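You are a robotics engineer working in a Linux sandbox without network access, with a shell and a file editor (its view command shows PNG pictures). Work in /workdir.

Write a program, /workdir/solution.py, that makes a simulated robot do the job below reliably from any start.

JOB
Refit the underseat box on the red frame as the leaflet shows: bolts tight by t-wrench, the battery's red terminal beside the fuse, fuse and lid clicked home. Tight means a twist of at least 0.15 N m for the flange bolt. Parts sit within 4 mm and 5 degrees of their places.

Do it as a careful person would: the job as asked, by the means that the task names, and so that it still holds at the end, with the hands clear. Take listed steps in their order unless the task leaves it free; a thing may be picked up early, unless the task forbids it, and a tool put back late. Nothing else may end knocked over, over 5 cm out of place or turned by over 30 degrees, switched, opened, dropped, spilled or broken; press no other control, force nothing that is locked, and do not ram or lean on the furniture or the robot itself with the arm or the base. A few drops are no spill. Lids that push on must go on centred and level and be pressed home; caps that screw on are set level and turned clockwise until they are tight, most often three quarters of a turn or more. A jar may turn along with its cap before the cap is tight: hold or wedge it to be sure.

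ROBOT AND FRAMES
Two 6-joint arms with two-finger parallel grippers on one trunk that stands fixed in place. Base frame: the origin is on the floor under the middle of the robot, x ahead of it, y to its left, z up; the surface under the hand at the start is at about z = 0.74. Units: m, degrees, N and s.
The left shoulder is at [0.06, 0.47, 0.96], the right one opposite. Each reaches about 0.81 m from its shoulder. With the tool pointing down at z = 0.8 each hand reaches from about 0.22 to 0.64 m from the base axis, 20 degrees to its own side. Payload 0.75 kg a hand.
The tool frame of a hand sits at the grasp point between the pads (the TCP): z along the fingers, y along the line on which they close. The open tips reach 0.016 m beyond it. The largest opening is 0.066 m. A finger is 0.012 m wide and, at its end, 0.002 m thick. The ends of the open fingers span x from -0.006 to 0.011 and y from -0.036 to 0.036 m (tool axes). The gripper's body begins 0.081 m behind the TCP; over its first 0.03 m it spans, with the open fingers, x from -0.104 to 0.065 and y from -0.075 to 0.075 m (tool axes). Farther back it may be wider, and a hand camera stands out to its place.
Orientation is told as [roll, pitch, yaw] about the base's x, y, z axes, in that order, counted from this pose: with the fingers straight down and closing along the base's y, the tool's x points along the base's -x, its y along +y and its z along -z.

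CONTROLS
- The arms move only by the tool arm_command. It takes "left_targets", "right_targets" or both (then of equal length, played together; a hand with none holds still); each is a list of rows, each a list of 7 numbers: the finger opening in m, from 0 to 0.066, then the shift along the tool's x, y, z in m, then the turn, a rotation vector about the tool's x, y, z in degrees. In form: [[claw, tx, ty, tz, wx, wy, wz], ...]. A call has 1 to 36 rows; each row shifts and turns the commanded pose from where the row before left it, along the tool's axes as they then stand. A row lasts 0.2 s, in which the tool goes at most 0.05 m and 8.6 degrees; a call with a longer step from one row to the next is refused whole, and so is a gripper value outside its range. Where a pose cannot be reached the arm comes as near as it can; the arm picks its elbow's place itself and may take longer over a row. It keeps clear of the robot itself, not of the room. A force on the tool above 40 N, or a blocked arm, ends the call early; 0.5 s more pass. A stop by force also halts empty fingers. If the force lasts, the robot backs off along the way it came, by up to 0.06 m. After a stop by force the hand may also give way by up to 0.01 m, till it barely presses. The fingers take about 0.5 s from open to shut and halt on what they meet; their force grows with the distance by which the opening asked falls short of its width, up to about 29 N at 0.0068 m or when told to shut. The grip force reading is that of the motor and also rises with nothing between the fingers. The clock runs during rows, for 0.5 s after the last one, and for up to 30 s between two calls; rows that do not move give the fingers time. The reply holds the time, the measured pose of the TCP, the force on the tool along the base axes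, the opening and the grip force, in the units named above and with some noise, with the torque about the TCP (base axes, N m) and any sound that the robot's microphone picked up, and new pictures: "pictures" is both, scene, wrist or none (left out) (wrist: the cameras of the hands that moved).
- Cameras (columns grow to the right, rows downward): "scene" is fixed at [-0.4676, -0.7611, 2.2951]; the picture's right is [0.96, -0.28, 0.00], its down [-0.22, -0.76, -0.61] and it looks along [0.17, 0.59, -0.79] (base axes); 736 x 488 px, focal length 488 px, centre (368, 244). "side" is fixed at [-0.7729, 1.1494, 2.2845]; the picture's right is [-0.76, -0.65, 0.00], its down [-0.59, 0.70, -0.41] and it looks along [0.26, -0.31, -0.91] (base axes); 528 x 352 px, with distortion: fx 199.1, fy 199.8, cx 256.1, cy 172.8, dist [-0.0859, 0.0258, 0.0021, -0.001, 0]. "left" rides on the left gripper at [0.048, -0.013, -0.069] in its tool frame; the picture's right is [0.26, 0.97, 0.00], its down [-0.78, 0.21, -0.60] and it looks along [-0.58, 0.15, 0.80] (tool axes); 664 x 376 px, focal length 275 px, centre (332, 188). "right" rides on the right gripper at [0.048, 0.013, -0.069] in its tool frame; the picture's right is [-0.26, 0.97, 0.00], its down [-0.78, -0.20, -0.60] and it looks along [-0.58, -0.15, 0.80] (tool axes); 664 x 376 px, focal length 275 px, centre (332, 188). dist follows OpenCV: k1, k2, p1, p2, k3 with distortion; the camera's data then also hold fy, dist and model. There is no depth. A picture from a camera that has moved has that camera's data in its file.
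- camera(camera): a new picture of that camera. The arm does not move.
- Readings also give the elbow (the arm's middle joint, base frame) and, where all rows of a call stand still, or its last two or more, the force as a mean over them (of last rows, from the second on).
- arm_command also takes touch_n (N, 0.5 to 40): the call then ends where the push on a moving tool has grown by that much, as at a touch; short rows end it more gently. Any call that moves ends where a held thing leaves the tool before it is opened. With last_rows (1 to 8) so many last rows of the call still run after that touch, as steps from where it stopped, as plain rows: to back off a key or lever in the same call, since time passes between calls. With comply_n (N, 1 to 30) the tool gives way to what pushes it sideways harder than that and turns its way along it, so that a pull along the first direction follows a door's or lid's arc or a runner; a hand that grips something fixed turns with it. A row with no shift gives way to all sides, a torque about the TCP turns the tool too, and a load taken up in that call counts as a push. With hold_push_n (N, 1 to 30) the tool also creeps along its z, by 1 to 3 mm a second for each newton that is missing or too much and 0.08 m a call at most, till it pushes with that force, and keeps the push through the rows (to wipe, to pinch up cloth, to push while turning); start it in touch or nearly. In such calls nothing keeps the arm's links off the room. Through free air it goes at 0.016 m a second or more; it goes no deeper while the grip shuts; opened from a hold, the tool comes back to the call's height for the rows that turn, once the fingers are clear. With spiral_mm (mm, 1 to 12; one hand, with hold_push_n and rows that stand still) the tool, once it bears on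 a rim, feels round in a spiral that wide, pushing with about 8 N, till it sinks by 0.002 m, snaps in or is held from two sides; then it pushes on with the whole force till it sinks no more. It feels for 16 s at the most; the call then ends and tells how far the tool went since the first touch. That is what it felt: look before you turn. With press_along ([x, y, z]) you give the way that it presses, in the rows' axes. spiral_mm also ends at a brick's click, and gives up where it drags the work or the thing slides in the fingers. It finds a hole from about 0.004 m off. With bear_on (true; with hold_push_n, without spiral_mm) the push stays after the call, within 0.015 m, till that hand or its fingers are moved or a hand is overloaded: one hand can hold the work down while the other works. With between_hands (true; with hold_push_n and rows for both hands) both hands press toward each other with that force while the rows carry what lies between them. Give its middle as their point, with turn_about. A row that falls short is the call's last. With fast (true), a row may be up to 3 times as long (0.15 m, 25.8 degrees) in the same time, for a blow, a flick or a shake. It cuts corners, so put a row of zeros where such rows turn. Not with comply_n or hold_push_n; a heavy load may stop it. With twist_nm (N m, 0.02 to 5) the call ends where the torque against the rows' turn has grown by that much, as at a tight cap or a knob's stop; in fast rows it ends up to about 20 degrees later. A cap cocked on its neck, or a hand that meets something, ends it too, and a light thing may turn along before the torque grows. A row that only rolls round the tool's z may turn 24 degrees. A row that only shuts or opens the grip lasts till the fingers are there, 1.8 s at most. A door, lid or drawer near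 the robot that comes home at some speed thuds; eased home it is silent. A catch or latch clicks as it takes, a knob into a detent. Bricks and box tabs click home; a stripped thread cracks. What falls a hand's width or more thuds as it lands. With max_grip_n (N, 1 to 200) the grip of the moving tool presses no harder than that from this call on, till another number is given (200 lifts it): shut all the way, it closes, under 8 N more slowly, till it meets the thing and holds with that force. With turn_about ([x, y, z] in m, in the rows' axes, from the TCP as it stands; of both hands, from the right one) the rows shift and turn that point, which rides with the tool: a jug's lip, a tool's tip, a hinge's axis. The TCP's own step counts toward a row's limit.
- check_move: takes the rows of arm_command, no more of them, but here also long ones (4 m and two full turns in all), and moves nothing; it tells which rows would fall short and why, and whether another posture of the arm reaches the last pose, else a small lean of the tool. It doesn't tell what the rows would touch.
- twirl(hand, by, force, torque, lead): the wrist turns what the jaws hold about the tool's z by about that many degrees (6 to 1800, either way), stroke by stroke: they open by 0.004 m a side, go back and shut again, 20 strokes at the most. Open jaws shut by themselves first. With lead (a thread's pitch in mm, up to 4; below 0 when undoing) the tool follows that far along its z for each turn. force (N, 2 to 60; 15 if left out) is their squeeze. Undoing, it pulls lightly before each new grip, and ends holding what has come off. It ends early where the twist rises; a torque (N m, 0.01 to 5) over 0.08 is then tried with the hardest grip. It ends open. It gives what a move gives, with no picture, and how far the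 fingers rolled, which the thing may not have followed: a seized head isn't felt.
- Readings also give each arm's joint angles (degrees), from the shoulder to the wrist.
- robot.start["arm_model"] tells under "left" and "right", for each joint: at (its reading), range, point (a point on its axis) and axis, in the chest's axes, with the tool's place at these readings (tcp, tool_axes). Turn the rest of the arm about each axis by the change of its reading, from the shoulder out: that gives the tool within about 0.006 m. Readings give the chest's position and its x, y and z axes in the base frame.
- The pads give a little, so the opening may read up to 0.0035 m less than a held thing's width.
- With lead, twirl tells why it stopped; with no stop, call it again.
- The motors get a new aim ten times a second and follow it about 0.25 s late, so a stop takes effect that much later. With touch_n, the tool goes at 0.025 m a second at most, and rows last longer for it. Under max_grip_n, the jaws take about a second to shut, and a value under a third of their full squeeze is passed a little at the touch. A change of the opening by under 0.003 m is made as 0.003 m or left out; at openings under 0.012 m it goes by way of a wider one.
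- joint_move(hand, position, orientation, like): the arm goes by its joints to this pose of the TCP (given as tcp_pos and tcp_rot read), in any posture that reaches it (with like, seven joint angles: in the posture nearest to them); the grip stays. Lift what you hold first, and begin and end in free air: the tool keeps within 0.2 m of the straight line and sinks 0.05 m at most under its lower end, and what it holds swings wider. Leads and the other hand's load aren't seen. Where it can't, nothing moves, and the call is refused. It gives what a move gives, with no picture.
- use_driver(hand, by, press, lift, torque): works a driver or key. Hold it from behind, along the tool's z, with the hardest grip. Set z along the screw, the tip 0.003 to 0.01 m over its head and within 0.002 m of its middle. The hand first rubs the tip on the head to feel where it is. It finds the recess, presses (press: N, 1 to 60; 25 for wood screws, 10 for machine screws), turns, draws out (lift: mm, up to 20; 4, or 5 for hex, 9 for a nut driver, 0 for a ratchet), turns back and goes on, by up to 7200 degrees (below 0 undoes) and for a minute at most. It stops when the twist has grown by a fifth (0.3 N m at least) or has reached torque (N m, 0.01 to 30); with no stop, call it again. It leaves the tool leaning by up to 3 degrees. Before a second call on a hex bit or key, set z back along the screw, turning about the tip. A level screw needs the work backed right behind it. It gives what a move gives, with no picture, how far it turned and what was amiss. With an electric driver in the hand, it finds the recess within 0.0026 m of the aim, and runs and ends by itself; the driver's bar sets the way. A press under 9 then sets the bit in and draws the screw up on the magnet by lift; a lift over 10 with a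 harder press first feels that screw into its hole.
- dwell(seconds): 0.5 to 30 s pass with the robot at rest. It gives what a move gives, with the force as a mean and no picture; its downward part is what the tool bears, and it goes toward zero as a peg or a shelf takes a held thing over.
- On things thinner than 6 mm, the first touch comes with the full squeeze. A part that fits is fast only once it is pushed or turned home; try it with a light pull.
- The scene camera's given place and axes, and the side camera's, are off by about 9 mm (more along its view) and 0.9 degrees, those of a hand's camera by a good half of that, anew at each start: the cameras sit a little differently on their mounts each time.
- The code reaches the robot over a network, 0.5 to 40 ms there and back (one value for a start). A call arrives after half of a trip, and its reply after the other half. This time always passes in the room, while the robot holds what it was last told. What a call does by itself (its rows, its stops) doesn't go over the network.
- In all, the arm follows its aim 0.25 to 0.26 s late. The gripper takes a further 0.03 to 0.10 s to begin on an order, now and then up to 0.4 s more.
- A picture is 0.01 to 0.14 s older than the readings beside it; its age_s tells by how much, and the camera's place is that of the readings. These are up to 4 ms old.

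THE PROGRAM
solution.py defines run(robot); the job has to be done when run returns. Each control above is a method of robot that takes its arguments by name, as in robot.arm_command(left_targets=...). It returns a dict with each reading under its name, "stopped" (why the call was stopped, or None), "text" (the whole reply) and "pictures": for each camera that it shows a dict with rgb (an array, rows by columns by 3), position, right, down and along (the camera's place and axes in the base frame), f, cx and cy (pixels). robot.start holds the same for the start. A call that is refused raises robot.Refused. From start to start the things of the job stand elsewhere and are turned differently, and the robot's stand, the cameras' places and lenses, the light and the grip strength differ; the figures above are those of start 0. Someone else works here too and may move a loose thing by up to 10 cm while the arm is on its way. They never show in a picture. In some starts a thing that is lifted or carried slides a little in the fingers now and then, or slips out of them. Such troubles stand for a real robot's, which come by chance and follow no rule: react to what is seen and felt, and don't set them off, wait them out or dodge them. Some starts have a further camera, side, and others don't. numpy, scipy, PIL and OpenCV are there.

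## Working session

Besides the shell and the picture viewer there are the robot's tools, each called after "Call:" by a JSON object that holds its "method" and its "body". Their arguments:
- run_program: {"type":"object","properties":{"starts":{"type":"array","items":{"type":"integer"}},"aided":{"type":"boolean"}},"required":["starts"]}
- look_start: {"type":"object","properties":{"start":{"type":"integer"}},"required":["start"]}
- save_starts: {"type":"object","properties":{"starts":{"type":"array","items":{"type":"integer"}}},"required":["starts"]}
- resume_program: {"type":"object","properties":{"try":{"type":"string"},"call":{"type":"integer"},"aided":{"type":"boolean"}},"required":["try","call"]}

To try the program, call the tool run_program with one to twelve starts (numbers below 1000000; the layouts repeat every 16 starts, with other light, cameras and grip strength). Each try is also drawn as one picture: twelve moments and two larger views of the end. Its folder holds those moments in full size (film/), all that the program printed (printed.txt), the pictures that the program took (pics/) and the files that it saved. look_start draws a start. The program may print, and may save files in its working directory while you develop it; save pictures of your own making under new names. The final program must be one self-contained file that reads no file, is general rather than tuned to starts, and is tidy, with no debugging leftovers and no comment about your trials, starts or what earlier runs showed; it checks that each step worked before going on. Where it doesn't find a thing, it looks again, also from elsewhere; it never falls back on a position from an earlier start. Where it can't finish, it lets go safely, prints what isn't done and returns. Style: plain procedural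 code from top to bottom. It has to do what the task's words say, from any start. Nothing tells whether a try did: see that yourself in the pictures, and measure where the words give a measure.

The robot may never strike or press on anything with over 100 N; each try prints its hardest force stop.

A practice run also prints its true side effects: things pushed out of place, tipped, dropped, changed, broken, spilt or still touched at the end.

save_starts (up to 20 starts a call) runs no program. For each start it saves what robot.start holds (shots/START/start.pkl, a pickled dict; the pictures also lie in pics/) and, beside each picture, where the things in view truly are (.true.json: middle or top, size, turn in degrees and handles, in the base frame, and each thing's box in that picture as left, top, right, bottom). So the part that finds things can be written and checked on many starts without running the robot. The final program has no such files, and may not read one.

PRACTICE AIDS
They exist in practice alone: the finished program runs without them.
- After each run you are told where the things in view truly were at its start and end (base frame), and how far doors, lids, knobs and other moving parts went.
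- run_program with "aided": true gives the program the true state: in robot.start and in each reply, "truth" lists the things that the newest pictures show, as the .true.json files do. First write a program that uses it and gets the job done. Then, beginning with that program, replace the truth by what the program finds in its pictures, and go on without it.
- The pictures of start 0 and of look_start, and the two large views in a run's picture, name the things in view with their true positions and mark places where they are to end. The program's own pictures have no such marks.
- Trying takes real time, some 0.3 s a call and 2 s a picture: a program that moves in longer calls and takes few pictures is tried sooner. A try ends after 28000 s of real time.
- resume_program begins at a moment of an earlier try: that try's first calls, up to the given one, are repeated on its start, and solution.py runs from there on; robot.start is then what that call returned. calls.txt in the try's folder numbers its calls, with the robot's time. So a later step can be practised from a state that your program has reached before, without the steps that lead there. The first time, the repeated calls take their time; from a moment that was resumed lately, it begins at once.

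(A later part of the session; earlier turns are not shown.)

```bash
cd /workdir; cat src/p3.py src/p4.py
```

```text
# ------------------------------------------------------------ keeping clear

def block(T, xs, ys, zs):
    """The six faces of a block that spans these ranges (mm) in the frame T."""
    normals = np.r_[T[:3, :3].T, -T[:3, :3].T]
    reach = np.array([xs[1], ys[1], zs[1], -xs[0], -ys[0], -zs[0]]) * MM
    return np.c_[normals, reach + normals @ T[:3, 3]]


def lattice(xs, ys, zs, spacing=20):
    """Points that fill a block with these ranges (mm)."""
    rows = [np.linspace(a, b, int(np.ceil((b - a) / spacing)) + 1) for a, b in (xs, ys, zs)]
    return np.array(list(product(*rows))) * MM


def finger_outline(depths):
    """Points round one finger at these depths behind its tip (mm); y counts from its pad."""
    points = []
    for d in depths:
        back = np.interp(d, [0, 16, 66, 76, 97], [-2, -7, -29, -29, -22])
        front = np.interp(d, [0, 16, 46, 64, 97], [7.5, 11, 18, 28, 22])
        thick = np.interp(d, [0, 16, 56, 97], [2, 8.5, 25, 26])
        points += product((back, (back + front) / 2, front), (0, thick), [16 - d])
    return np.array(points) * MM


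FINGER = finger_outline([0, 4, 8, 13, 19, 26, 35, 45, 56, 66, 80, 95])
GRIPPER = np.r_[lattice((-32, 25), (-75, 75), (-100, -81)), lattice((-104, -80), (-25, 25), (-130, -98)),
                lattice((-70, -50), (-25, 25), (-135, -108)), lattice((43, 65), (-25, 25), (-88, -68))]


def links(h, q):
    """Balls that cover the arm from the shoulder to the back of the gripper."""
    _, points, T = chain(h, actual(h, q))
    stations = points[1], points[2], points[3], at(T, -0.115 * Z)
    return at(ARM[h]['base'], np.concatenate([np.linspace(a, b, n + 1)[1:]
                                              for a, b, n in zip(stations, stations[1:], (6, 10, 3))]))


def hand_points(gap):
    finger = FINGER + Y * gap / 2
    return np.r_[finger, finger * [1, -1, 1], GRIPPER]


def distances(points, skip=()):
    """How far each point is from the nearest thing."""
    result = np.full(len(points), 1.0) if 'table' in skip else points[:, 2] - NOW['table']
    faces = [b for name, blocks in WORLD.items() if name not in skip for b in blocks]
    if faces:
        faces = np.transpose(faces, (1, 0, 2))
        heights = faces[..., :3] @ points.T - faces[..., 3:]
        result = np.minimum(result, heights.max(0).min(0))
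    return result


def clearance(h, q, gap=None, skip=(), tips=0.0):
    """The room that arm, hand and load have at q; the fingertips may come closer by `tips`."""
    T, balls = tool_at(h, q), links(h, q)
    local = np.r_[hand_points(ARM[h]['gap'] if gap is None else gap),
                  ARM[h]['held'][:0 if 'load' in skip else None]]
    points = np.r_[at(T, local), balls]
    allowance = np.r_[tips * np.clip((local[:, 2] + 0.05) / 0.04, 0, 1), np.full(len(balls), -0.037)]
    own = np.r_[points[:len(local)], balls[15:16] * [1, 1, 0]] - SHOULDER[h]
    own[:, 2] = np.maximum(own[:, 2], 0)
    room = min(np.min(distances(points, skip) + allowance), np.linalg.norm(own, axis=1).min() - 0.11)
    if 'other arm' not in skip:
        g = OTHER[h]
        others = np.r_[links(g, ARM[g]['q'])[6:], at(goal(g), np.r_[hand_points(ARM[g]['gap']), ARM[g]['held']][::5])]
        if np.linalg.norm(others - T[:3, 3], axis=1).min() < 0.4:
            gaps = np.linalg.norm(points[::3, None] - others, axis=2) + np.minimum(allowance[::3, None], 0)
            room = min(room, gaps[:, :13].min() - 0.045, gaps[:, 13:].min() - 0.02)
    return room


def least_room(h, qs, gap=None, skip=(), tips=0.0):
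    return -1 if qs is None else min(clearance(h, q, gap, skip, tips) for q in qs)


def parked(h):
    return np.array([-5 * SIDE[h], -35, 115, 0, 85, 0.0])


def posture(h, T, margin=3):
    """The usual posture for a pose of the tool, or None."""
    return solve(h, T, parked(h) * [1, 1, 1, 1, -T[2, 2], 1], margin)


def way_out(h, q, gap, margin):
    """Small steps, upward by preference, that lead from q to where the arm has room."""
    qs = [q]
    while len(qs) < 12 and clearance(h, qs[-1], gap) < margin:
        T = tool_at(h, qs[-1])
        ways = unit([Z, -T[:3, 2], Z - T[:3, 2] + 1e-6, Z + X, Z - X, Z + Y, Z - Y])
        steps = [(solve(h, shift(0.01 * way) @ T, qs[-1], 1), 0.003 * way[2]) for way in ways]
        steps = [(clearance(h, step, gap) + bonus, step) for step, bonus in steps if step is not None]
        if not steps:
            break
        qs.append(max(steps, key=lambda step: step[0])[1])
    return qs


def route(h, q1, gap=None, margin=0.015):
    """A way for the joints to q1 that keeps clear of everything, or None."""
    gap = max(ARM[h]['gap'], gap or 0)
    first, last = way_out(h, ARM[h]['q'], gap, margin), way_out(h, q1, gap, margin)
    q0, q1 = first[-1], last[-1]
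    nodes = [q0, q1, parked(h)]
    for q in (q0, q1):
        T = tool_at(h, q)
        for rise, back in product((0, 0.04, 0.1, 0.18), (0, 0.05, 0.12)):
            nodes.append(solve(h, up(rise) @ T @ up(-back), q) if rise or back else None)
        nodes += [np.r_[q[0], parked(h)[1:3], q[3:]], np.r_[q[0], parked(h)[1:5], q[5]]]
        nodes += [q + by * np.array([0, -1, bend, 0, 0.8 - bend, 0]) for by, bend in ((10, 0), (20, 0), (20, 1), (35, 1))]
    nodes += list((q0 + q1) / 2 + RANDOM.normal(0, 1, (30, 6)) * [15, 15, 15, 25, 25, 25] - [0, 15, 0, 0, 0, 0])
    nodes = np.array([q for q in nodes if q is not None and np.all((q > LOWEST) & (q < HIGHEST))])
    cost = np.linalg.norm((nodes[:, None] - nodes) * [1, 1, 1, 0.4, 0.4, 0.2], axis=2) + 10
    rooms, checked = {}, {}

    def room(q):
        askew = ARM[h]['mass'] > 0.1 and slant((tool_at(h, q) @ ARM[h]['inside'])[:3, 2]) > lean
        return -1 if askew else clearance(h, q, gap)

    lean = 25 + (slant((goal(h) @ ARM[h]['inside'])[:3, 2]) if ARM[h]['thing'] else 0)
    while True:
        length, before = dijkstra(sparse.csr_matrix(cost), indices=1, return_predecessors=True)
        if np.isinf(length[0]):
            return None
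        i, way = 0, first[1:]
        while i != 1:
            j = before[i]
            for k in {i, j} - set(rooms):
                rooms[k] = room(nodes[k])
            if j > 1 and rooms[j] < margin:
                cost[j], cost[:, j] = 0, 0
                break
            if (i, j) not in checked:
                need = min(margin, rooms[i] - MM, rooms[j] - MM)
                sinks = nodes[j][1] > nodes[i][1] - 0.5
                checked[i, j] = all(room(q) > need and (sinks or may_rise(h, q))
                                    for q in [nodes[i]] + arc(h, nodes[i], nodes[j], 0.02, 7))
            if not checked[i, j]:
                cost[j, i] = 0
                break
            way += arc(h, nodes[i], nodes[j]) + [nodes[j]] * int(j != 1)
            i = j
        else:
            return way + last[::-1]


def travel(h, q, gap=None):
    if q is None:
        raise Failed('a place is out of reach of the %s arm' % h)
    for margin in (0.05, 0.05, 0.035, 0.02) if ARM[h]['mass'] > HEAVY else (0.015, 0.015, 0.01, 0.006):
        way = route(h, q, gap, margin)
        if way is not None and follow(h, way, gap):
            return learn(h)
    raise Failed('there is no free way for the %s arm' % h)


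def park(h):
    if np.abs(ARM[h]['q'] - parked(h)).max() > 2:
        travel(h, parked(h))


# ------------------------------------------------------------------ seeing

FOCAL, WIDTH, HEIGHT = 275.4, 664, 376
LENS = np.array([[FOCAL, 0, 331.5], [0, FOCAL, 187.5], [0, 0, 1]])
WHOLE = np.pad(np.ones((HEIGHT - 6, WIDTH - 6)), 3)
TENSORS = {}    # the edge images that were last used


def project(camera, points):
    p = (np.asarray(points) - camera[:3, 3]) @ camera[:3, :3] @ LENS.T
    return p[..., :2] / np.maximum(p[..., 2:], 0.005)


def rays(camera, pixels):
    return unit(np.c_[pixels, np.ones(len(pixels))] @ np.linalg.inv(LENS).T @ camera[:3, :3].T)


def on_plane(camera, pixels, z):
    d = rays(camera, pixels)
    return camera[:3, 3] + d * ((z - camera[2, 3]) / np.minimum(d[:, 2:], -0.05))


def finger_parts(gap):
    """The fingers as four convex clouds of points."""
    return [(finger_outline(depths) + Y * gap / 2) * [1, side, 1]
            for side, depths in product((1, -1), ([0, 16, 46], [46, 56, 66, 75]))]


def free_pixels(h, gap):
    """The part of a hand's picture that its own fingers leave free."""
    mask = np.ones((HEIGHT, WIDTH), np.uint8)
    for part in finger_parts(gap):
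        grown = (part[:, None] + lattice(*[(-1.5, 1.5)] * 3)).reshape(-1, 3)
        pixels = np.clip(project(ARM[h]['mount'], grown), -3000, 3000).astype(np.int32)
        cv2.fillConvexPoly(mask, cv2.convexHull(pixels), 0)
    mask[:3] = mask[-3:] = mask[:, :3] = mask[:, -3:] = 0
    return mask


def place_view(view):
    h = view['hand']
    view['tool'] = tool_at(h, view['q'])
    view['camera'] = view['tool'] @ ARM[h]['mount']
    view['free'] = free_pixels(h, view['gap'])
    return view


def snap(h):
    picture = call('camera', camera=h)['pictures'][h]
    NOW['pictures'] += 1
    return place_view(dict(number=NOW['pictures'], hand=h, rgb=picture['rgb'], q=joints(h), gap=opening(h)))


def hidden(eye, points, solids):
    """Which points lie behind one of these convex solids."""
    result = np.zeros(len(points), bool)
    way = unit(eye - points)
    far = np.linalg.norm(eye - points, axis=1)
    for faces in solids:
        rate = way @ faces[:, :3].T
        depth = faces[:, 3] - 0.15 * MM - points @ faces[:, :3].T
        t = depth / np.where(np.abs(rate) < 1e-9, 1e-9, rate)
        enter = np.where(rate < 0, t, 0).max(1)
        leave = np.minimum(np.where(rate >= 0, t, 9).min(1), far)
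        result |= np.maximum(enter, 0) < leave
    return result


def look_pose(h, target, distance, tilt, azimuth, spin=0, row=130):
    """The tool's pose that shows a target between the open fingers, the camera leaning by `tilt`."""
    mount = ARM[h]['mount']
    sight = rays(mount, [[332 + 8 * SIDE[h], row]])[0]
    R = pointing(azimuth, tilt, spin) @ rot(unit(np.cross(sight, Z)), slant(sight))
    return pose(R, target - R @ (mount[:3, 3] + sight * distance))


def look(target, distance, count=1, skip=(), tilts=(0, 45), h=None):
    """Pictures of a place from different sides, taken by the nearer hand unless one is named."""
    if h is None:
        h = 'left' if target[1] > 0 else 'right'
        park(OTHER[h])
    solids = [b for name, blocks in WORLD.items() if name not in skip for b in blocks]
    solids.append(block(goal(OTHER[h]), (-104, 70), (-80, 80), (-300, -55)))
    options = []
    for n, (far, *how) in enumerate(RANDOM.uniform((0, tilts[0], -180, -180), (1, tilts[1], 180, 180), (3000, 4))):
        if n > 600 and len(options) > 30:
            break
        T = look_pose(h, target, distance + (0.2 * far ** 3 if n < 1200 else 0.4 * far), *how)
        q = solve(h, T, parked(h), 8)
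        if q is not None and abs(q[3]) < 110 and abs(q[5]) < 140:
            options.append((q, at(T, ARM[h]['mount'][:3, 3]) - target))
    views = []

    def cost(option):
        q, eye = option
        alike = sum(max(0, 0.55 - np.linalg.norm(unit(eye) - unit(v['camera'][:3, 3] - target))) for v in views)
        return np.linalg.norm(eye) / distance + 4 * alike + 0.001 * np.abs(q - ARM[h]['q']).sum() + 0.003 * slant(eye)

    while len(views) < count and options:
        options.sort(key=cost)
        while options:
            q, eye = options.pop(0)
            if clearance(h, q, 0.066) > 0.015 and not hidden(target + eye, target[None], solids)[0]:
                way = route(h, q, 0.066)
                if way is not None and follow(h, way, 0.066):
                    learn(h)
                    views.append(snap(h))
                    break
    return views


def look_again(view):
    travel(view['hand'], view['q'], 0.066)
    return snap(view['hand'])


def showing(views, point, within=0.6):
    """The views that show a point from no farther than `within`, the nearest first."""
    def distance(view):
        u, v = project(view['camera'], point)
        inside = 25 < u < WIDTH - 25 and 20 < v < HEIGHT - 20 and view['free'][int(v), int(u)]
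        return np.linalg.norm(view['camera'][:3, 3] - point) if inside else np.inf
    return [view for view in sorted(views, key=distance) if distance(view) < within]


# Things are known by their edges. A shape is made of prisms and of flat markings, all in mm.

def ring(radius, corners=20, x=0, y=0):
    a = np.arange(corners) * 2 * np.pi / corners
    return np.c_[x + radius * np.cos(a), y + radius * np.sin(a)]


def rectangle(xs, ys):
    return np.array([(xs[0], ys[0]), (xs[1], ys[0]), (xs[1], ys[1]), (xs[0], ys[1])], float)


def prism(outline, z0, z1, smooth=False):
    """The edges and faces of an upright prism whose outline runs anticlockwise."""
    a = np.c_[outline, np.zeros(len(outline))]
    b = np.roll(a, -1, 0)
    normals = unit(np.cross(b - a, Z))
    edges = []
    for i, n in enumerate(normals):
        edges += [(a[i] + Z * z1, b[i] + Z * z1, n, Z, True), (a[i] + Z * z0, b[i] + Z * z0, n, -Z, True),
                  (a[i] + Z * z0, a[i] + Z * z1, n, normals[i - 1], not smooth)]
    faces = np.r_[np.c_[normals, np.sum(normals * a, 1) * MM], [[0, 0, 1, z1 * MM], [0, 0, -1, -z0 * MM]]]
    return edges, [faces]


def rod(a, b, radius):
    """A round bar from a to b."""
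    way = np.subtract(b, a)
    R = rz(bearing(way)) @ ry(slant(way))
    edges, (faces,) = prism(ring(radius, 24), 0, np.linalg.norm(way), True)
    normals = faces[:, :3] @ R.T
    return ([(R @ p + a, R @ q + a, R @ n1, R @ n2, crease) for p, q, n1, n2, crease in edges],
            [np.c_[normals, faces[:, 3] + normals @ a * MM]])


def marking(outline, z, closed=True):
    a = np.c_[outline, np.full(len(outline), z)]
    return [(p, q, Z, Z, True) for p, q in zip(a, np.roll(a, -1, 0) if closed else a[1:])], []


def shape(spacing, *parts):
    """Sample the edges of some parts about every `spacing` mm."""
    rows = []
    for a, b, n1, n2, crease in (edge for edges, _ in parts for edge in edges):
        length = np.linalg.norm(b - a)
        n = max(1, round(length / spacing))
        rows += [((a + (b - a) * (i + 0.5) / n) * MM, unit(b - a), n1, n2, crease, length / n) for i in range(n)]
    names = 'points', 'along', 'face1', 'face2', 'crease', 'length'
    return dict(zip(names, map(np.array, zip(*rows))), solids=[s for _, solids in parts for s in solids])


def log_image(view):
    return cv2.GaussianBlur(np.log(view['rgb'].astype(np.float32) + 25), (0, 0), 0.6)


def products(image):
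    """The products of an image's slopes along its columns and rows, as a mean over the colours."""
    gx, gy = (cv2.Scharr(image, -1, *order, scale=1 / 32) for order in ((1, 0), (0, 1)))
    return [cv2.transform(p, np.full((1, 3), 1 / 3)) for p in (gx * gx, gx * gy, gy * gy)]


def gradients(view, blur):
    """The structure tensor of a picture, spread over `blur` pixels."""
    key = view['number'], blur
    if key in TENSORS:
        J = TENSORS.pop(key)
    elif blur:
        J = gradients(view, 0)
        J = cv2.GaussianBlur(J * (0.05 / (np.sqrt(J[..., :1] + J[..., 2:]) + 0.02)) ** 1.5, (0, 0), blur)
    else:
        J = np.dstack(products(log_image(view)))
    TENSORS[key] = J
    if len(TENSORS) > 20:
        del TENSORS[next(iter(TENSORS))]
    return J


def seen_edges(view, model, T, solids=()):
    """The edge samples that a view shows of a shape at T: points, normals in the picture, weights."""
    camera = view['camera']
    eye = at(inv(T), camera[:3, 3])
    front1, front2 = (np.sum((eye - model['points']) * model[f], 1) > 0 for f in ('face1', 'face2'))
    k = np.flatnonzero(np.where(model['crease'], front1 | front2, front1 ^ front2))
    k = k[~hidden(eye, model['points'][k], model['solids'])]
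    points = at(T, model['points'][k])
    pixels = project(camera, points)
    along = project(camera, points + model['along'][k] @ T[:3, :3].T * 0.1 * MM) - pixels + 1e-9
    u, v = np.clip(pixels, 0, [WIDTH - 1, HEIGHT - 1]).astype(int).T
    shown = (view['free'][v, u] > 0) & ~hidden(camera[:3, 3], points, solids)
    weight = model['length'][k] * np.minimum(np.linalg.norm(along, axis=1) * 10, 2.5)
    return points[shown], unit(along[shown] @ [[0, 1], [-1, 0]]), weight[shown]


def edge_scores(views, model, T, changes, blur=0, solids=(), pivot=None):
    """How well the pictures' edges bear out a shape at T after each of some changes (mm, degrees)."""
    pivot = T[:3, 3] if pivot is None else pivot
    turns = Rotation.from_rotvec(np.radians(changes[:, 3:])).as_matrix()
    total, weights = np.zeros(len(changes)), 1e-9
    for view in views:
        points, n, weight = seen_edges(view, model, T, solids)
        if len(points):
            moved = (points - pivot) @ turns.transpose(0, 2, 1) + pivot + changes[:, None, :3] * MM
            pixels = project(view['camera'], moved).astype(np.float32)
            J = cv2.remap(gradients(view, blur), pixels, None, cv2.INTER_LINEAR)
            across = J[..., 0] * n[:, 0] ** 2 + 2 * J[..., 1] * n[:, 0] * n[:, 1] + J[..., 2] * n[:, 1] ** 2
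            a, b = (np.sqrt(np.maximum(x, 0)) for x in (across, J[..., 0] + J[..., 2] - across))
            total += (a / (a + 0.05) - b / (b + 0.05)) @ weight
            weights += weight.sum()
    return total / weights, weights


def refine(views, model, T, spread, blurs=(2, 2, 1, 1, 0, 0, 0, 0), solids=(), pull=0.002, pivot=None):
    """The pose near T that fits the pictures best, and its score; `spread` is its doubt (mm, degrees)."""
    spread = np.array(spread, float)
    root, moved = np.diag(spread), np.zeros(6)
    for blur in blurs:
        changes = RANDOM.normal(0, 1, (300, 6)) @ root
        changes[0] = 0
        scores = edge_scores(views, model, T, changes, blur, solids, pivot)[0]
        scores -= pull * np.sum(((moved + changes) / np.maximum(spread, 1e-9)) ** 2, 1)
        best = changes[np.argsort(-scores)[:20]]
        step = best[:10].mean(0)
        moved += step
        T = shift(step[:3] * MM) @ about(T[:3, 3] if pivot is None else pivot, rot(step[3:], 1)) @ T
        root = np.linalg.qr(np.r_[(best - step) / np.sqrt(14), 0.3 * root], mode='r')
    return T, edge_scores(views, model, T, np.zeros((1, 6)), 0, solids)[0][0]
```

```bash
cd /workdir; cat src/p5.py src/p6.py src/p7.py
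```

```text
# -------------------------------------------------- the things, in millimetres

def mirrored(half):
    """The outline of a thing whose half at positive y is given from its low x to its high x."""
    return np.array([(x, -y) for x, y in half] + list(half)[::-1], float)


def both(part):
    return [part(1), part(-1)]


HOLES = np.array([(-181.7, -50), (-181.7, 50), (181.7, -85), (181.7, 85)])
PLATES = ((-199, -165), (-79, 79)), ((165, 199), (-114, 114))
PLATE_TOP, BOX_RISE, COLLAR_TOP = 118.8, 14, 110
FRAME = shape(8, *[prism(rectangle(*plate), 112, PLATE_TOP) for plate in PLATES],
              *both(lambda s: rod((-175, 78 * s, 100), (-10, 110 * s, 100), 9)),
              *both(lambda s: rod((-10, 110 * s, 100), (128, 123 * s, 100), 9)),
              *both(lambda s: rod((186, 119 * s, 10), (186, 119 * s, 100), 9)),
              *both(lambda s: rod((-188, 78 * s, 10), (-188, 78 * s, 100), 9)),
              *[marking(ring(3, 12, *hole), PLATE_TOP) for hole in HOLES])

RIM = mirrored([(-163.5, 52), (-159.4, 69.5), (-136, 78.4), (0.6, 101.6), (143, 115.6), (158, 109), (164.5, 93)])
SOCKET = np.array([-70.8, -51.9, 73.6])
BOX = shape(5, marking(RIM, 109.4), marking(rectangle((-58, -53.5), (-86, 86)), 99.5),
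            marking(rectangle((-161.5, -152.6), (-45, 45)), 99.5),
            marking([(-166, 65), (-196.5, 65), (-196.5, -65), (-166, -65)], 109.4, False),
            marking([(166, 100), (196.5, 100), (196.5, -100), (166, -100)], 109.4, False),
            marking(rectangle((-11.2, 11.2), (-14.3, 14.3)) + SOCKET[:2], SOCKET[2]),
            marking(rectangle((-8.6, 8.6), (-11.6, 11.6)) + SOCKET[:2], SOCKET[2]),
            *[marking(ring(r, 16, *hole), COLLAR_TOP) for hole in HOLES for r in (3.7, 8.9)])
THREAD = shape(1, marking(ring(2.9, 16), 0))
COLLAR = shape(1.5, marking(ring(3.7, 16), 0), marking(ring(8.9, 24), 0))
BOX_HULL = shape(20, *[marking(RIM * (1 - (109.4 - z) * np.array([4, 7]) / 1e4), z) for z in (0, 20, 42, 64, 86, 109.4)],
                 marking(rectangle((-196.5, -166), (-65, 65)), 104), marking(rectangle((166, 196.5), (-100, 100)), 104))
BATTERY = shape(4, prism(rectangle((-19, 19), (-56, 56)), 0, 85),
                marking(rectangle((-17, 7), (-55, -32.5)), 86.7), marking(rectangle((-17, 7), (32.5, 55)), 86.7))
LID_EDGE = mirrored([(-53.2, 52), (-48.5, 65), (-33.3, 71.8), (53, 86.2)])
LID = shape(4, marking(LID_EDGE, 3), marking(rectangle((-42.7, 4), (-35.5, 35.5)), 3.3),
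            marking([(-30.5, -35.5), (-30.5, 35.5)], 3.3, False), prism(rectangle((16, 26), (-25.5, 25.5)), 3, 15))
FUSE = shape(1.5, prism(rectangle((-7, 7), (-10, 10)), 0, 22), prism(rectangle((-7.8, 7.8), (-10.6, 10.6)), 22, 34))
BOLT = shape(1.5, prism(ring(5.77, 6), 1.3, 9), prism(ring(7, 24), 0, 1.3, True), prism(ring(2.5, 16), -10, 0, True))
BOLT_CLOSE = shape(1, prism(ring(5.7, 6), 1.3, 8.4), marking(ring(5, 6), 9), prism(ring(6.9, 24), 0, 1.3, True),
                   prism(ring(2.5, 16), -10, 0, True))
WRENCH_PARTS = (prism(ring(8.2, 24), 0, 29, True), prism(ring(4.5, 24), 29, 155, True),
                rod((-90, 0, 159.5), (90, 0, 159.5), 4.5))
WRENCH, STEM, HANDLE = shape(4, *WRENCH_PARTS), shape(4, *WRENCH_PARTS[:2]), shape(4, WRENCH_PARTS[2])
WRENCH_HULL = shape(10, marking(ring(8.2, 8), -45), prism(ring(7, 4), -45, 155), WRENCH_PARTS[2])    # with room to slide
RACK = shape(4, prism(rectangle((-30, 30), (-105, 105)), 0, 7.7), prism(rectangle((-13, 13), (-88.5, 50.5)), 7.7, 21.5),
             *[marking(ring(2.4, 8, 0, y), 21.5) for y in (-73, -37, -1, 35)])
STAND_FLOOR, STAND_TOP, LEAFLET_SLOPE = 8, 57, 54
STAND = shape(3, prism(rectangle((-18, 18), (-18, 18)), 8, STAND_TOP), marking(ring(9.8, 24), STAND_TOP))
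TRUNK = block(np.eye(4), (-250, 187), (-650, 650), (0, 855))
UNSEEN = [TRUNK, block(np.eye(4), (150, 900), (-900, 900), (0, 935)), block(np.eye(4), (720, 900), (-900, 900), (0, 1100)),
          block(np.eye(4), (-600, 600), (-1200, -620), (0, 2000))]    # where the hands stay out until they have looked


def frame_blocks(T):
    tubes = [block(T @ pose(rz(turn * s), [0, 0.111 * s, 0]), xs, (-10, 10), (90, 110))
             for s in (1, -1) for turn, xs in ((11, (-200, 0)), (4.5, (0, 195)))]
    legs = [block(T @ shift(np.array([x, y * s, 0]) * MM), (-9, 9), (-9, 9), (0, 110))
            for s in (1, -1) for x, y in ((186, 119), (-188, 78))]
    plates = [block(T, *plate, (90, PLATE_TOP)) for plate in PLATES]
    return tubes + legs + plates + [block(T, (-205, 205), (-135, 135), (0, 10))]


def box_blocks(T):
    walls = []
    for a, b in zip(RIM, np.roll(RIM, -1, 0)):
        wall = T @ pose(rz(bearing(b - a)) @ rot(X, 4.5), np.r_[a, 109.4] * MM)
        walls.append(block(wall, (0, np.linalg.norm(b - a)), (0, 4), (-109.7, 0)))
    return walls + [block(T, (-197, -163), (-65, 65), (104, 110)), block(T, (164, 197), (-100, 100), (104, 110)),
                    block(T, (-58, -53.5), (-88, 88), (0, 99.5)), block(T, (-162, -152.6), (-45, 45), (90, 99.5)),
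                    block(T, (-82, -58), (-66.2, -37.6), (0, SOCKET[2])), block(T, (-155, 155), (-70, 70), (0, 4.4))]


def battery_blocks(T):
    return [block(T, (-19.5, 19.5), (-56.5, 56.5), (0, 85))] + both(
        lambda s: block(T @ shift(Y * 0.044 * s), (-11, 1), (-6, 6), (0, 94)))


def lid_blocks(T):
    return [block(T, (-53, 53), (-86, 86), (0, 3)), block(T, (16, 26), (-26, 26), (0, 19))]


def fuse_blocks(T):
    return [block(T, (-7.8, 7.8), (-10.6, 10.6), (0, 34))]


def bolt_blocks(T):
    return [block(T, (-7, 7), (-7, 7), (0, 9)), block(T, (-2.5, 2.5), (-2.5, 2.5), (-10, 0))]


def wrench_blocks(T):
    return [block(T, (-5, 5), (-5, 5), (0, 164)), block(T, (-8.2, 8.2), (-8.2, 8.2), (0, 29)),
            block(T, (-91, 91), (-5, 5), (154.5, 164.5))]


def stand_blocks(T):
    return [block(T, (-28, 28), (-32, 32), (0, 8)), block(T, (-18, 18), (-18, 18), (0, STAND_TOP))]


def rack_blocks(T):
    screws = [block(T @ shift(np.array([x, y, 0]) * MM), (-3, 3), (-3, 3), (0, 10.7))
              for x, y in product((-22.5, 22.5), (-96, 96))]
    return screws + [block(T, (-30, 30), (-105, 105), (0, 7.7)), block(T, (-13, 13), (-88.5, 50.5), (0, 21.5))]


# ------------------------------------------------ ways to hold and to move them

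def tool_on(R, point, pad=PAD):
    """The pose of a tool that is turned by R and has its pads at a point."""
    return pose(R, point - R @ pad)


def facing(direction, closing):
    """The turn of a tool that points along a direction and closes along another."""
    z = unit(direction)
    y = unit(closing - z * (z @ closing))
    return np.c_[np.cross(y, z), y, z]


def grips(point, closing, leans, width, gap, dislike=0.0, direction=-Z, seats=True):
    """Grips on a point of a thing (mm), leaning about the line on which the fingers close. The fingers
    read `width` on it and open by `gap` to take it; `seats` tells if it can be fitted in such a grip."""
    return [dict(tool=tool_on(facing(rot(closing, -lean) @ direction, s * closing), np.array(point) * MM),
                 width=width * MM, gap=gap * MM, dislike=dislike + 0.4 * (min(abs(lean), 60) / 45) ** 2, seats=seats)
            for lean in leans for s in (1, -1)]


def wall_grips(xs, depth):
    """Grips on the long walls of the box, `depth` under their rim."""
    found = []
    for x, side in product(xs, (1, -1)):
        y, beyond = np.interp([x, x + 1], *RIM[:len(RIM) // 2].T) * -1
        R = rz(bearing([1, beyond - y]) * side) @ rot(X, -4.5 * side)
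        point = np.array([x, side * (y - 2), 109.4]) - depth * R[:, 2]
        found += grips(point, R[:, 1] * side, range(-30, 31, 10), 3.5, 30, abs(x - np.mean(xs)) / 40, -R[:, 2])
    return found


LEANS = list(product([0], (0, -8, 8, -15, 15)))
SKEWS = list(product((0, -15, 15, -30, 30), (0, -12, 12)))
KIND = dict(
    frame=dict(model=FRAME, blocks=frame_blocks, centre=(0, 0, 110)),
    rack=dict(model=RACK, blocks=rack_blocks, centre=(0, 0, 10)),
    stand=dict(model=STAND, blocks=stand_blocks, centre=(0, 0, STAND_TOP)),
    wrench=dict(model=WRENCH, hull=WRENCH_HULL, body=WRENCH['points'],
                blocks=wrench_blocks, mass=0.19, centre=(0, 0, 120), rests=[np.eye(3)]),
    box=dict(model=BOX, hull=BOX_HULL, blocks=box_blocks, mass=0.5, centre=(0, 0, 50), rests=[np.eye(3)], rise=0.04,
             doubt=[1, 1, 1, 4, 1, 1], skews=[(0, 0)], grips=wall_grips((-12, 14, 40), 24)),
    battery=dict(model=BATTERY, blocks=battery_blocks, mass=0.45, centre=(0, 0, 42), rests=[np.eye(3)], rise=0.04,
                 doubt=[2, 1, 2, 2, 3, 2], skews=LEANS,
                 grips=grips((0, 0, 70), X, (-42, -35, -25, -12, 0, 12, 25, 35, 42), 38.5, 60)),
    lid=dict(model=LID, blocks=lid_blocks, mass=0.05, centre=(5, 0, 3), rests=[np.eye(3)], rise=0.04,
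             doubt=[2, 1, 2, 2, 3, 2], skews=LEANS,
             grips=grips((21, 0, 11), X, (-42, -35, -25, -12, 0, 12, 25, 35, 42), 9, 26)),
    fuse=dict(model=FUSE, blocks=fuse_blocks, mass=0.01, centre=(0, 0, 17), rests=[ry(87), np.eye(3)], rise=0.035,
              lies=[ry(87), ry(101), ry(73), ry(88) @ rz(90), ry(0), ry(180)], doubt=[1, 0.5, 1, 1, 4, 3], skews=SKEWS,
              grips=grips((0, 0, 28), Y, (-30, -20, -10, 0, 10, 20, 30), 20.5, 34)
              + grips((0, 0, 27), Y, (-43, 43), 20.5, 34, seats=False)
              + grips((0, 0, 24), Y, (-115, -90, -65, 65, 90, 115), 20.5, 34, seats=False)
              + grips((0, 0, 24), X, (-115, -90, -65, -43, 43, 65, 90, 115), 15, 28, 0.3, seats=False)
              + grips((0, 0, 17), Z, (-25, 0, 25), 33.5, 48, 1.5, X, False)
              + grips((0, 0, 17), Z, (-25, 0, 25), 33.5, 48, 1.5, -X, False)),
    bolt=dict(model=BOLT, blocks=bolt_blocks, mass=0.01, centre=(0, 0, 3), rests=[ry(106)], rise=0.035,
              lies=[ry(106) @ rz(30), ry(100), ry(65) @ rz(15), ry(180)],
              doubt=[0.8, 0.5, 0.8, 2, 4, 3], skews=SKEWS,
              grips=grips((0, 0, 3.5), Y, (22, 35, 48, 55, 60, 63), 12.6, 24)[1::2]
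              + grips((0, 0, 3.5), Y, (35, 50, 63, 80, 93, 106, 120, 137, 150), 12.6, 24, seats=False)
              + grips((0, 0, 3.5), Y, (65, 80, 93, 106, 120, 137, 150), 12.6, 19, 1, seats=False)
              + grips((0, 0, -7), Y, (80, 106, 128, 148), 4.3, 12, 1.5, seats=False)
              + grips((0, 0, -0.5), Z, (-20, 0, 20), 18.5, 28, 2, X, False)))


def kind(name):
    return KIND[name.split()[0]]


def outline(name):
    points = kind(name).get('hull', kind(name)['model'])['points']
    return points[::len(points) // (500 if name == 'box' else 150) + 1]


def resting(model, R, place):
    """The pose of a shape that is turned by R and lies on the surface at `place`."""
    points = model['points'] @ R.T
    return pose(R, place - [*(points[:, :2].min(0) + points[:, :2].max(0)) / 2, min(points[:, 2].min(), 0)])


def load_of(name, tool):
    """The mass of a thing, and its centre in the frame of a tool that has this pose on it."""
    return kind(name)['mass'], at(inv(tool), np.array(kind(name)['centre']) * MM)


def effort(h, name, poses, grip, gap):
    """How awkward it is to lead a thing through some poses in a grip; infinite where it can't be done."""
    tools = [P @ grip['tool'] for P in poses]
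    q = posture(h, tools[0]) if abs(tools[0][2, 1]) < 0.3 and tools[0][2, 2] < -0.4 else None
    rest = None if q is None else trace(h, q, tools[1:])
    if rest is None:
        return np.inf
    qs, skip = np.array([q] + rest), (name, 'other arm', 'load')
    room = least_room(h, qs, gap, skip, 0.002)
    if room < 0.0005:
        return np.inf
    around = least_room(h, qs, gap, skip + ('table',), 0.012)
    wants = ((40 - qs[:, 2].min()) / 15, (25 - np.abs(qs[:, 4]).min()) / 8, (0.006 - room) / 0.002,
             (0.014 - around) / 0.007, (strain(h, q, load_of(name, grip['tool'])) - STALL + 0.7) / 0.8)
    return grip['dislike'] + np.sum(np.maximum(wants, 0) ** 2)


def slide(h, name, P, T):
    """The shift over the table that brings a thing at P, with the tool on it at T, to where it can be lifted."""
    load, points = load_of(name, inv(P) @ T), at(P, outline(name))
    inward = bearing(SHOULDER[h] - T[:3, 3])
    for (spare, skip), far, turn in product(((0.8, []), (0.45, []), (0.6, BOLTS + ['fuse']), (0.2, [])),
                                            np.arange(0, 0.22, 0.015), (0, -20, 20, -40, 40, -60, 60)):
        by, skip = far * rz(inward + turn) @ X, (name, 'table', 'other arm', *skip)
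        q = posture(h, shift(by) @ T)
        if q is not None and (load[0] < HEAVY or strain(h, q, load) < STALL - spare):
            if not far or all(distances(points + t * by, skip).min() > 0.004 for t in np.linspace(0.2, 1, 9)) \
                    and least_room(h, straight(h, q, T), 0.04, skip + ('load',)) > 0.003:
                return by
    return None


def lifts(P, height):
    return [up(z) @ P for z in np.linspace(0.003, height, int(height / 0.04) + 2)]


def rest_places(name, near):
    """Poses in which a thing can be put down on the way: on the table and clear of the rest."""
    spots = NOW['spots'][distances(NOW['spots'], (name, 'table')) > 0.025]
    reach = np.array([np.linalg.norm(spots - SHOULDER[h], axis=1) for h in HANDS])
    room = np.minimum(distances(spots + 0.05 * Z, (name, 'table')), 0.09)
    wishes = [reach.max(0), np.linalg.norm(spots - near, axis=1), *np.abs(reach - 0.55)]
    places = []
    for R, yaw in product(kind(name)['rests'], range(0, 360, 20)):
        P = resting(kind(name)['model'], rz(yaw) @ R, np.zeros(3))
        points = at(P, outline(name))
        chosen = []
        for wish in wishes:
            order = np.argsort(wish - 3 * room + 0.2 * wishes[0])[:150]
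            spot = next((s for s in spots[order] if distances(points + s, (name, 'table')).min() > 0.008), None)
            if spot is not None and all(np.linalg.norm(spot - other) > 0.05 for other in chosen):
                chosen.append(spot)
        places += [shift(spot) @ P for spot in chosen]
    return places


def efforts(h, name, grip, endings, places):
    """The effort of fitting a thing by each of the endings in a grip, and of having it at each place."""
    return np.array([effort(h, name, way, grip, grip['width'] + 0.005) if grip['seats'] else np.inf for way in endings]
                    + [effort(h, name, lifts(P, kind(name)['rise']), grip, grip['gap']) for P in places])


def plan(name, P, endings, chance=0.0):
    """How to take a thing at P so that it gets to its place with the least effort, directly or by way of
    places where it is taken anew. Gives the hand, the grip, the tool's pose, those places and what is
    left to do from each. With no endings the thing only has to be put aside."""
    keys = [(h, grip) for h in HANDS for grip in kind(name)['grips']]
    places, n = rest_places(name, P[:3, 3]), len(endings)
    table = np.array([efforts(h, name, grip, endings, places) for h, grip in keys])
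    left = np.r_[np.zeros(n), np.full(len(places), np.inf if n else 0)]
    for _ in range(3 if n else 0):
        left[n:] = (table[:, n:] + (table + left).min(1, keepdims=True)).min(0) + 3
    if name.startswith('bolt'):
        P = pose(rz(bearing(P[:3, 2])) @ ry(slant(P[:3, 2])), P[:3, 3])
    spins = range(0, 360, 20) if name.startswith('bolt') and P[2, 2] < -0.9 else [0]
    options = []
    for (k, (h, grip)), spin, (yaw, lean) in product(enumerate(keys), spins, kind(name)['skews']):
        skew = abs(yaw) / 8 + abs(lean) / 5
        bound = (table[k] + left)[n if skew else 0:].min(initial=np.inf) + skew + RANDOM.uniform(0, chance)
        S = P @ pose(rz(spin))
        T = S @ grip['tool']
        S = about(at(T, PAD), rz(yaw) @ rot(np.cross(Z, T[:3, 1]), lean)) @ S
        options.append((bound, h, dict(grip, seats=grip['seats'] and not skew), S))
    best = (np.inf,)
    for bound, h, grip, S in sorted(options, key=lambda option: option[0]):
        if bound + grip['dislike'] < best[0]:
            total = bound + effort(h, name, lifts(S, kind(name)['rise']), grip, grip['gap'])
            if total < best[0] and slide(h, name, P, S @ grip['tool']) is not None:
                best = total, h, grip, S @ grip['tool']
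    if np.isinf(best[0]):
        raise Failed('no hand can bring the %s to its place' % name)
    return (*best[1:], places, left)


# ------------------------------------------------- survey and calibration

def survey():
    for h in HANDS[::-1]:
        park(h)
    WORLD['unseen'] = UNSEEN
    views = survey_half('left') + survey_half('right')
    del WORLD['unseen']
    return views


def survey_half(h):
    """Pictures of one half of the bench from high up, in postures that differ as much as they can."""
    chosen = [ARM[h]['q']]
    for y, x in product((0.55, 0.4, 0.25, 0.1, -0.05), (0.28, 0.4, 0.52, 0.64)):
        tries = (solve(h, look_pose(h, np.array([x, y * SIDE[h], NOW['table']]), *how), parked(h), 10)
                 for how in RANDOM.uniform((0.26, 0, -180, -180), (0.5, 42, 180, 180), (400, 4)))
        options = [q for q in tries if q is not None and -80 < q[0] * SIDE[h] < 25 and abs(q[3]) < 110
                   and abs(q[5]) < 130 and 0.02 < clearance(h, q, 0.066) < 0.07]
        options.sort(key=lambda q: np.linalg.norm((q - chosen) * [1, 2, 1.5, 1, 1, 0.5], axis=1).min())
        chosen += options[-1:]
    views, left = [], chosen[1:]
    while left:
        travel(h, left.pop(np.argmin(np.abs(left - ARM[h]['q']).max(1))), 0.066)
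        views.append(snap(h))
    park(h)
    return views
```

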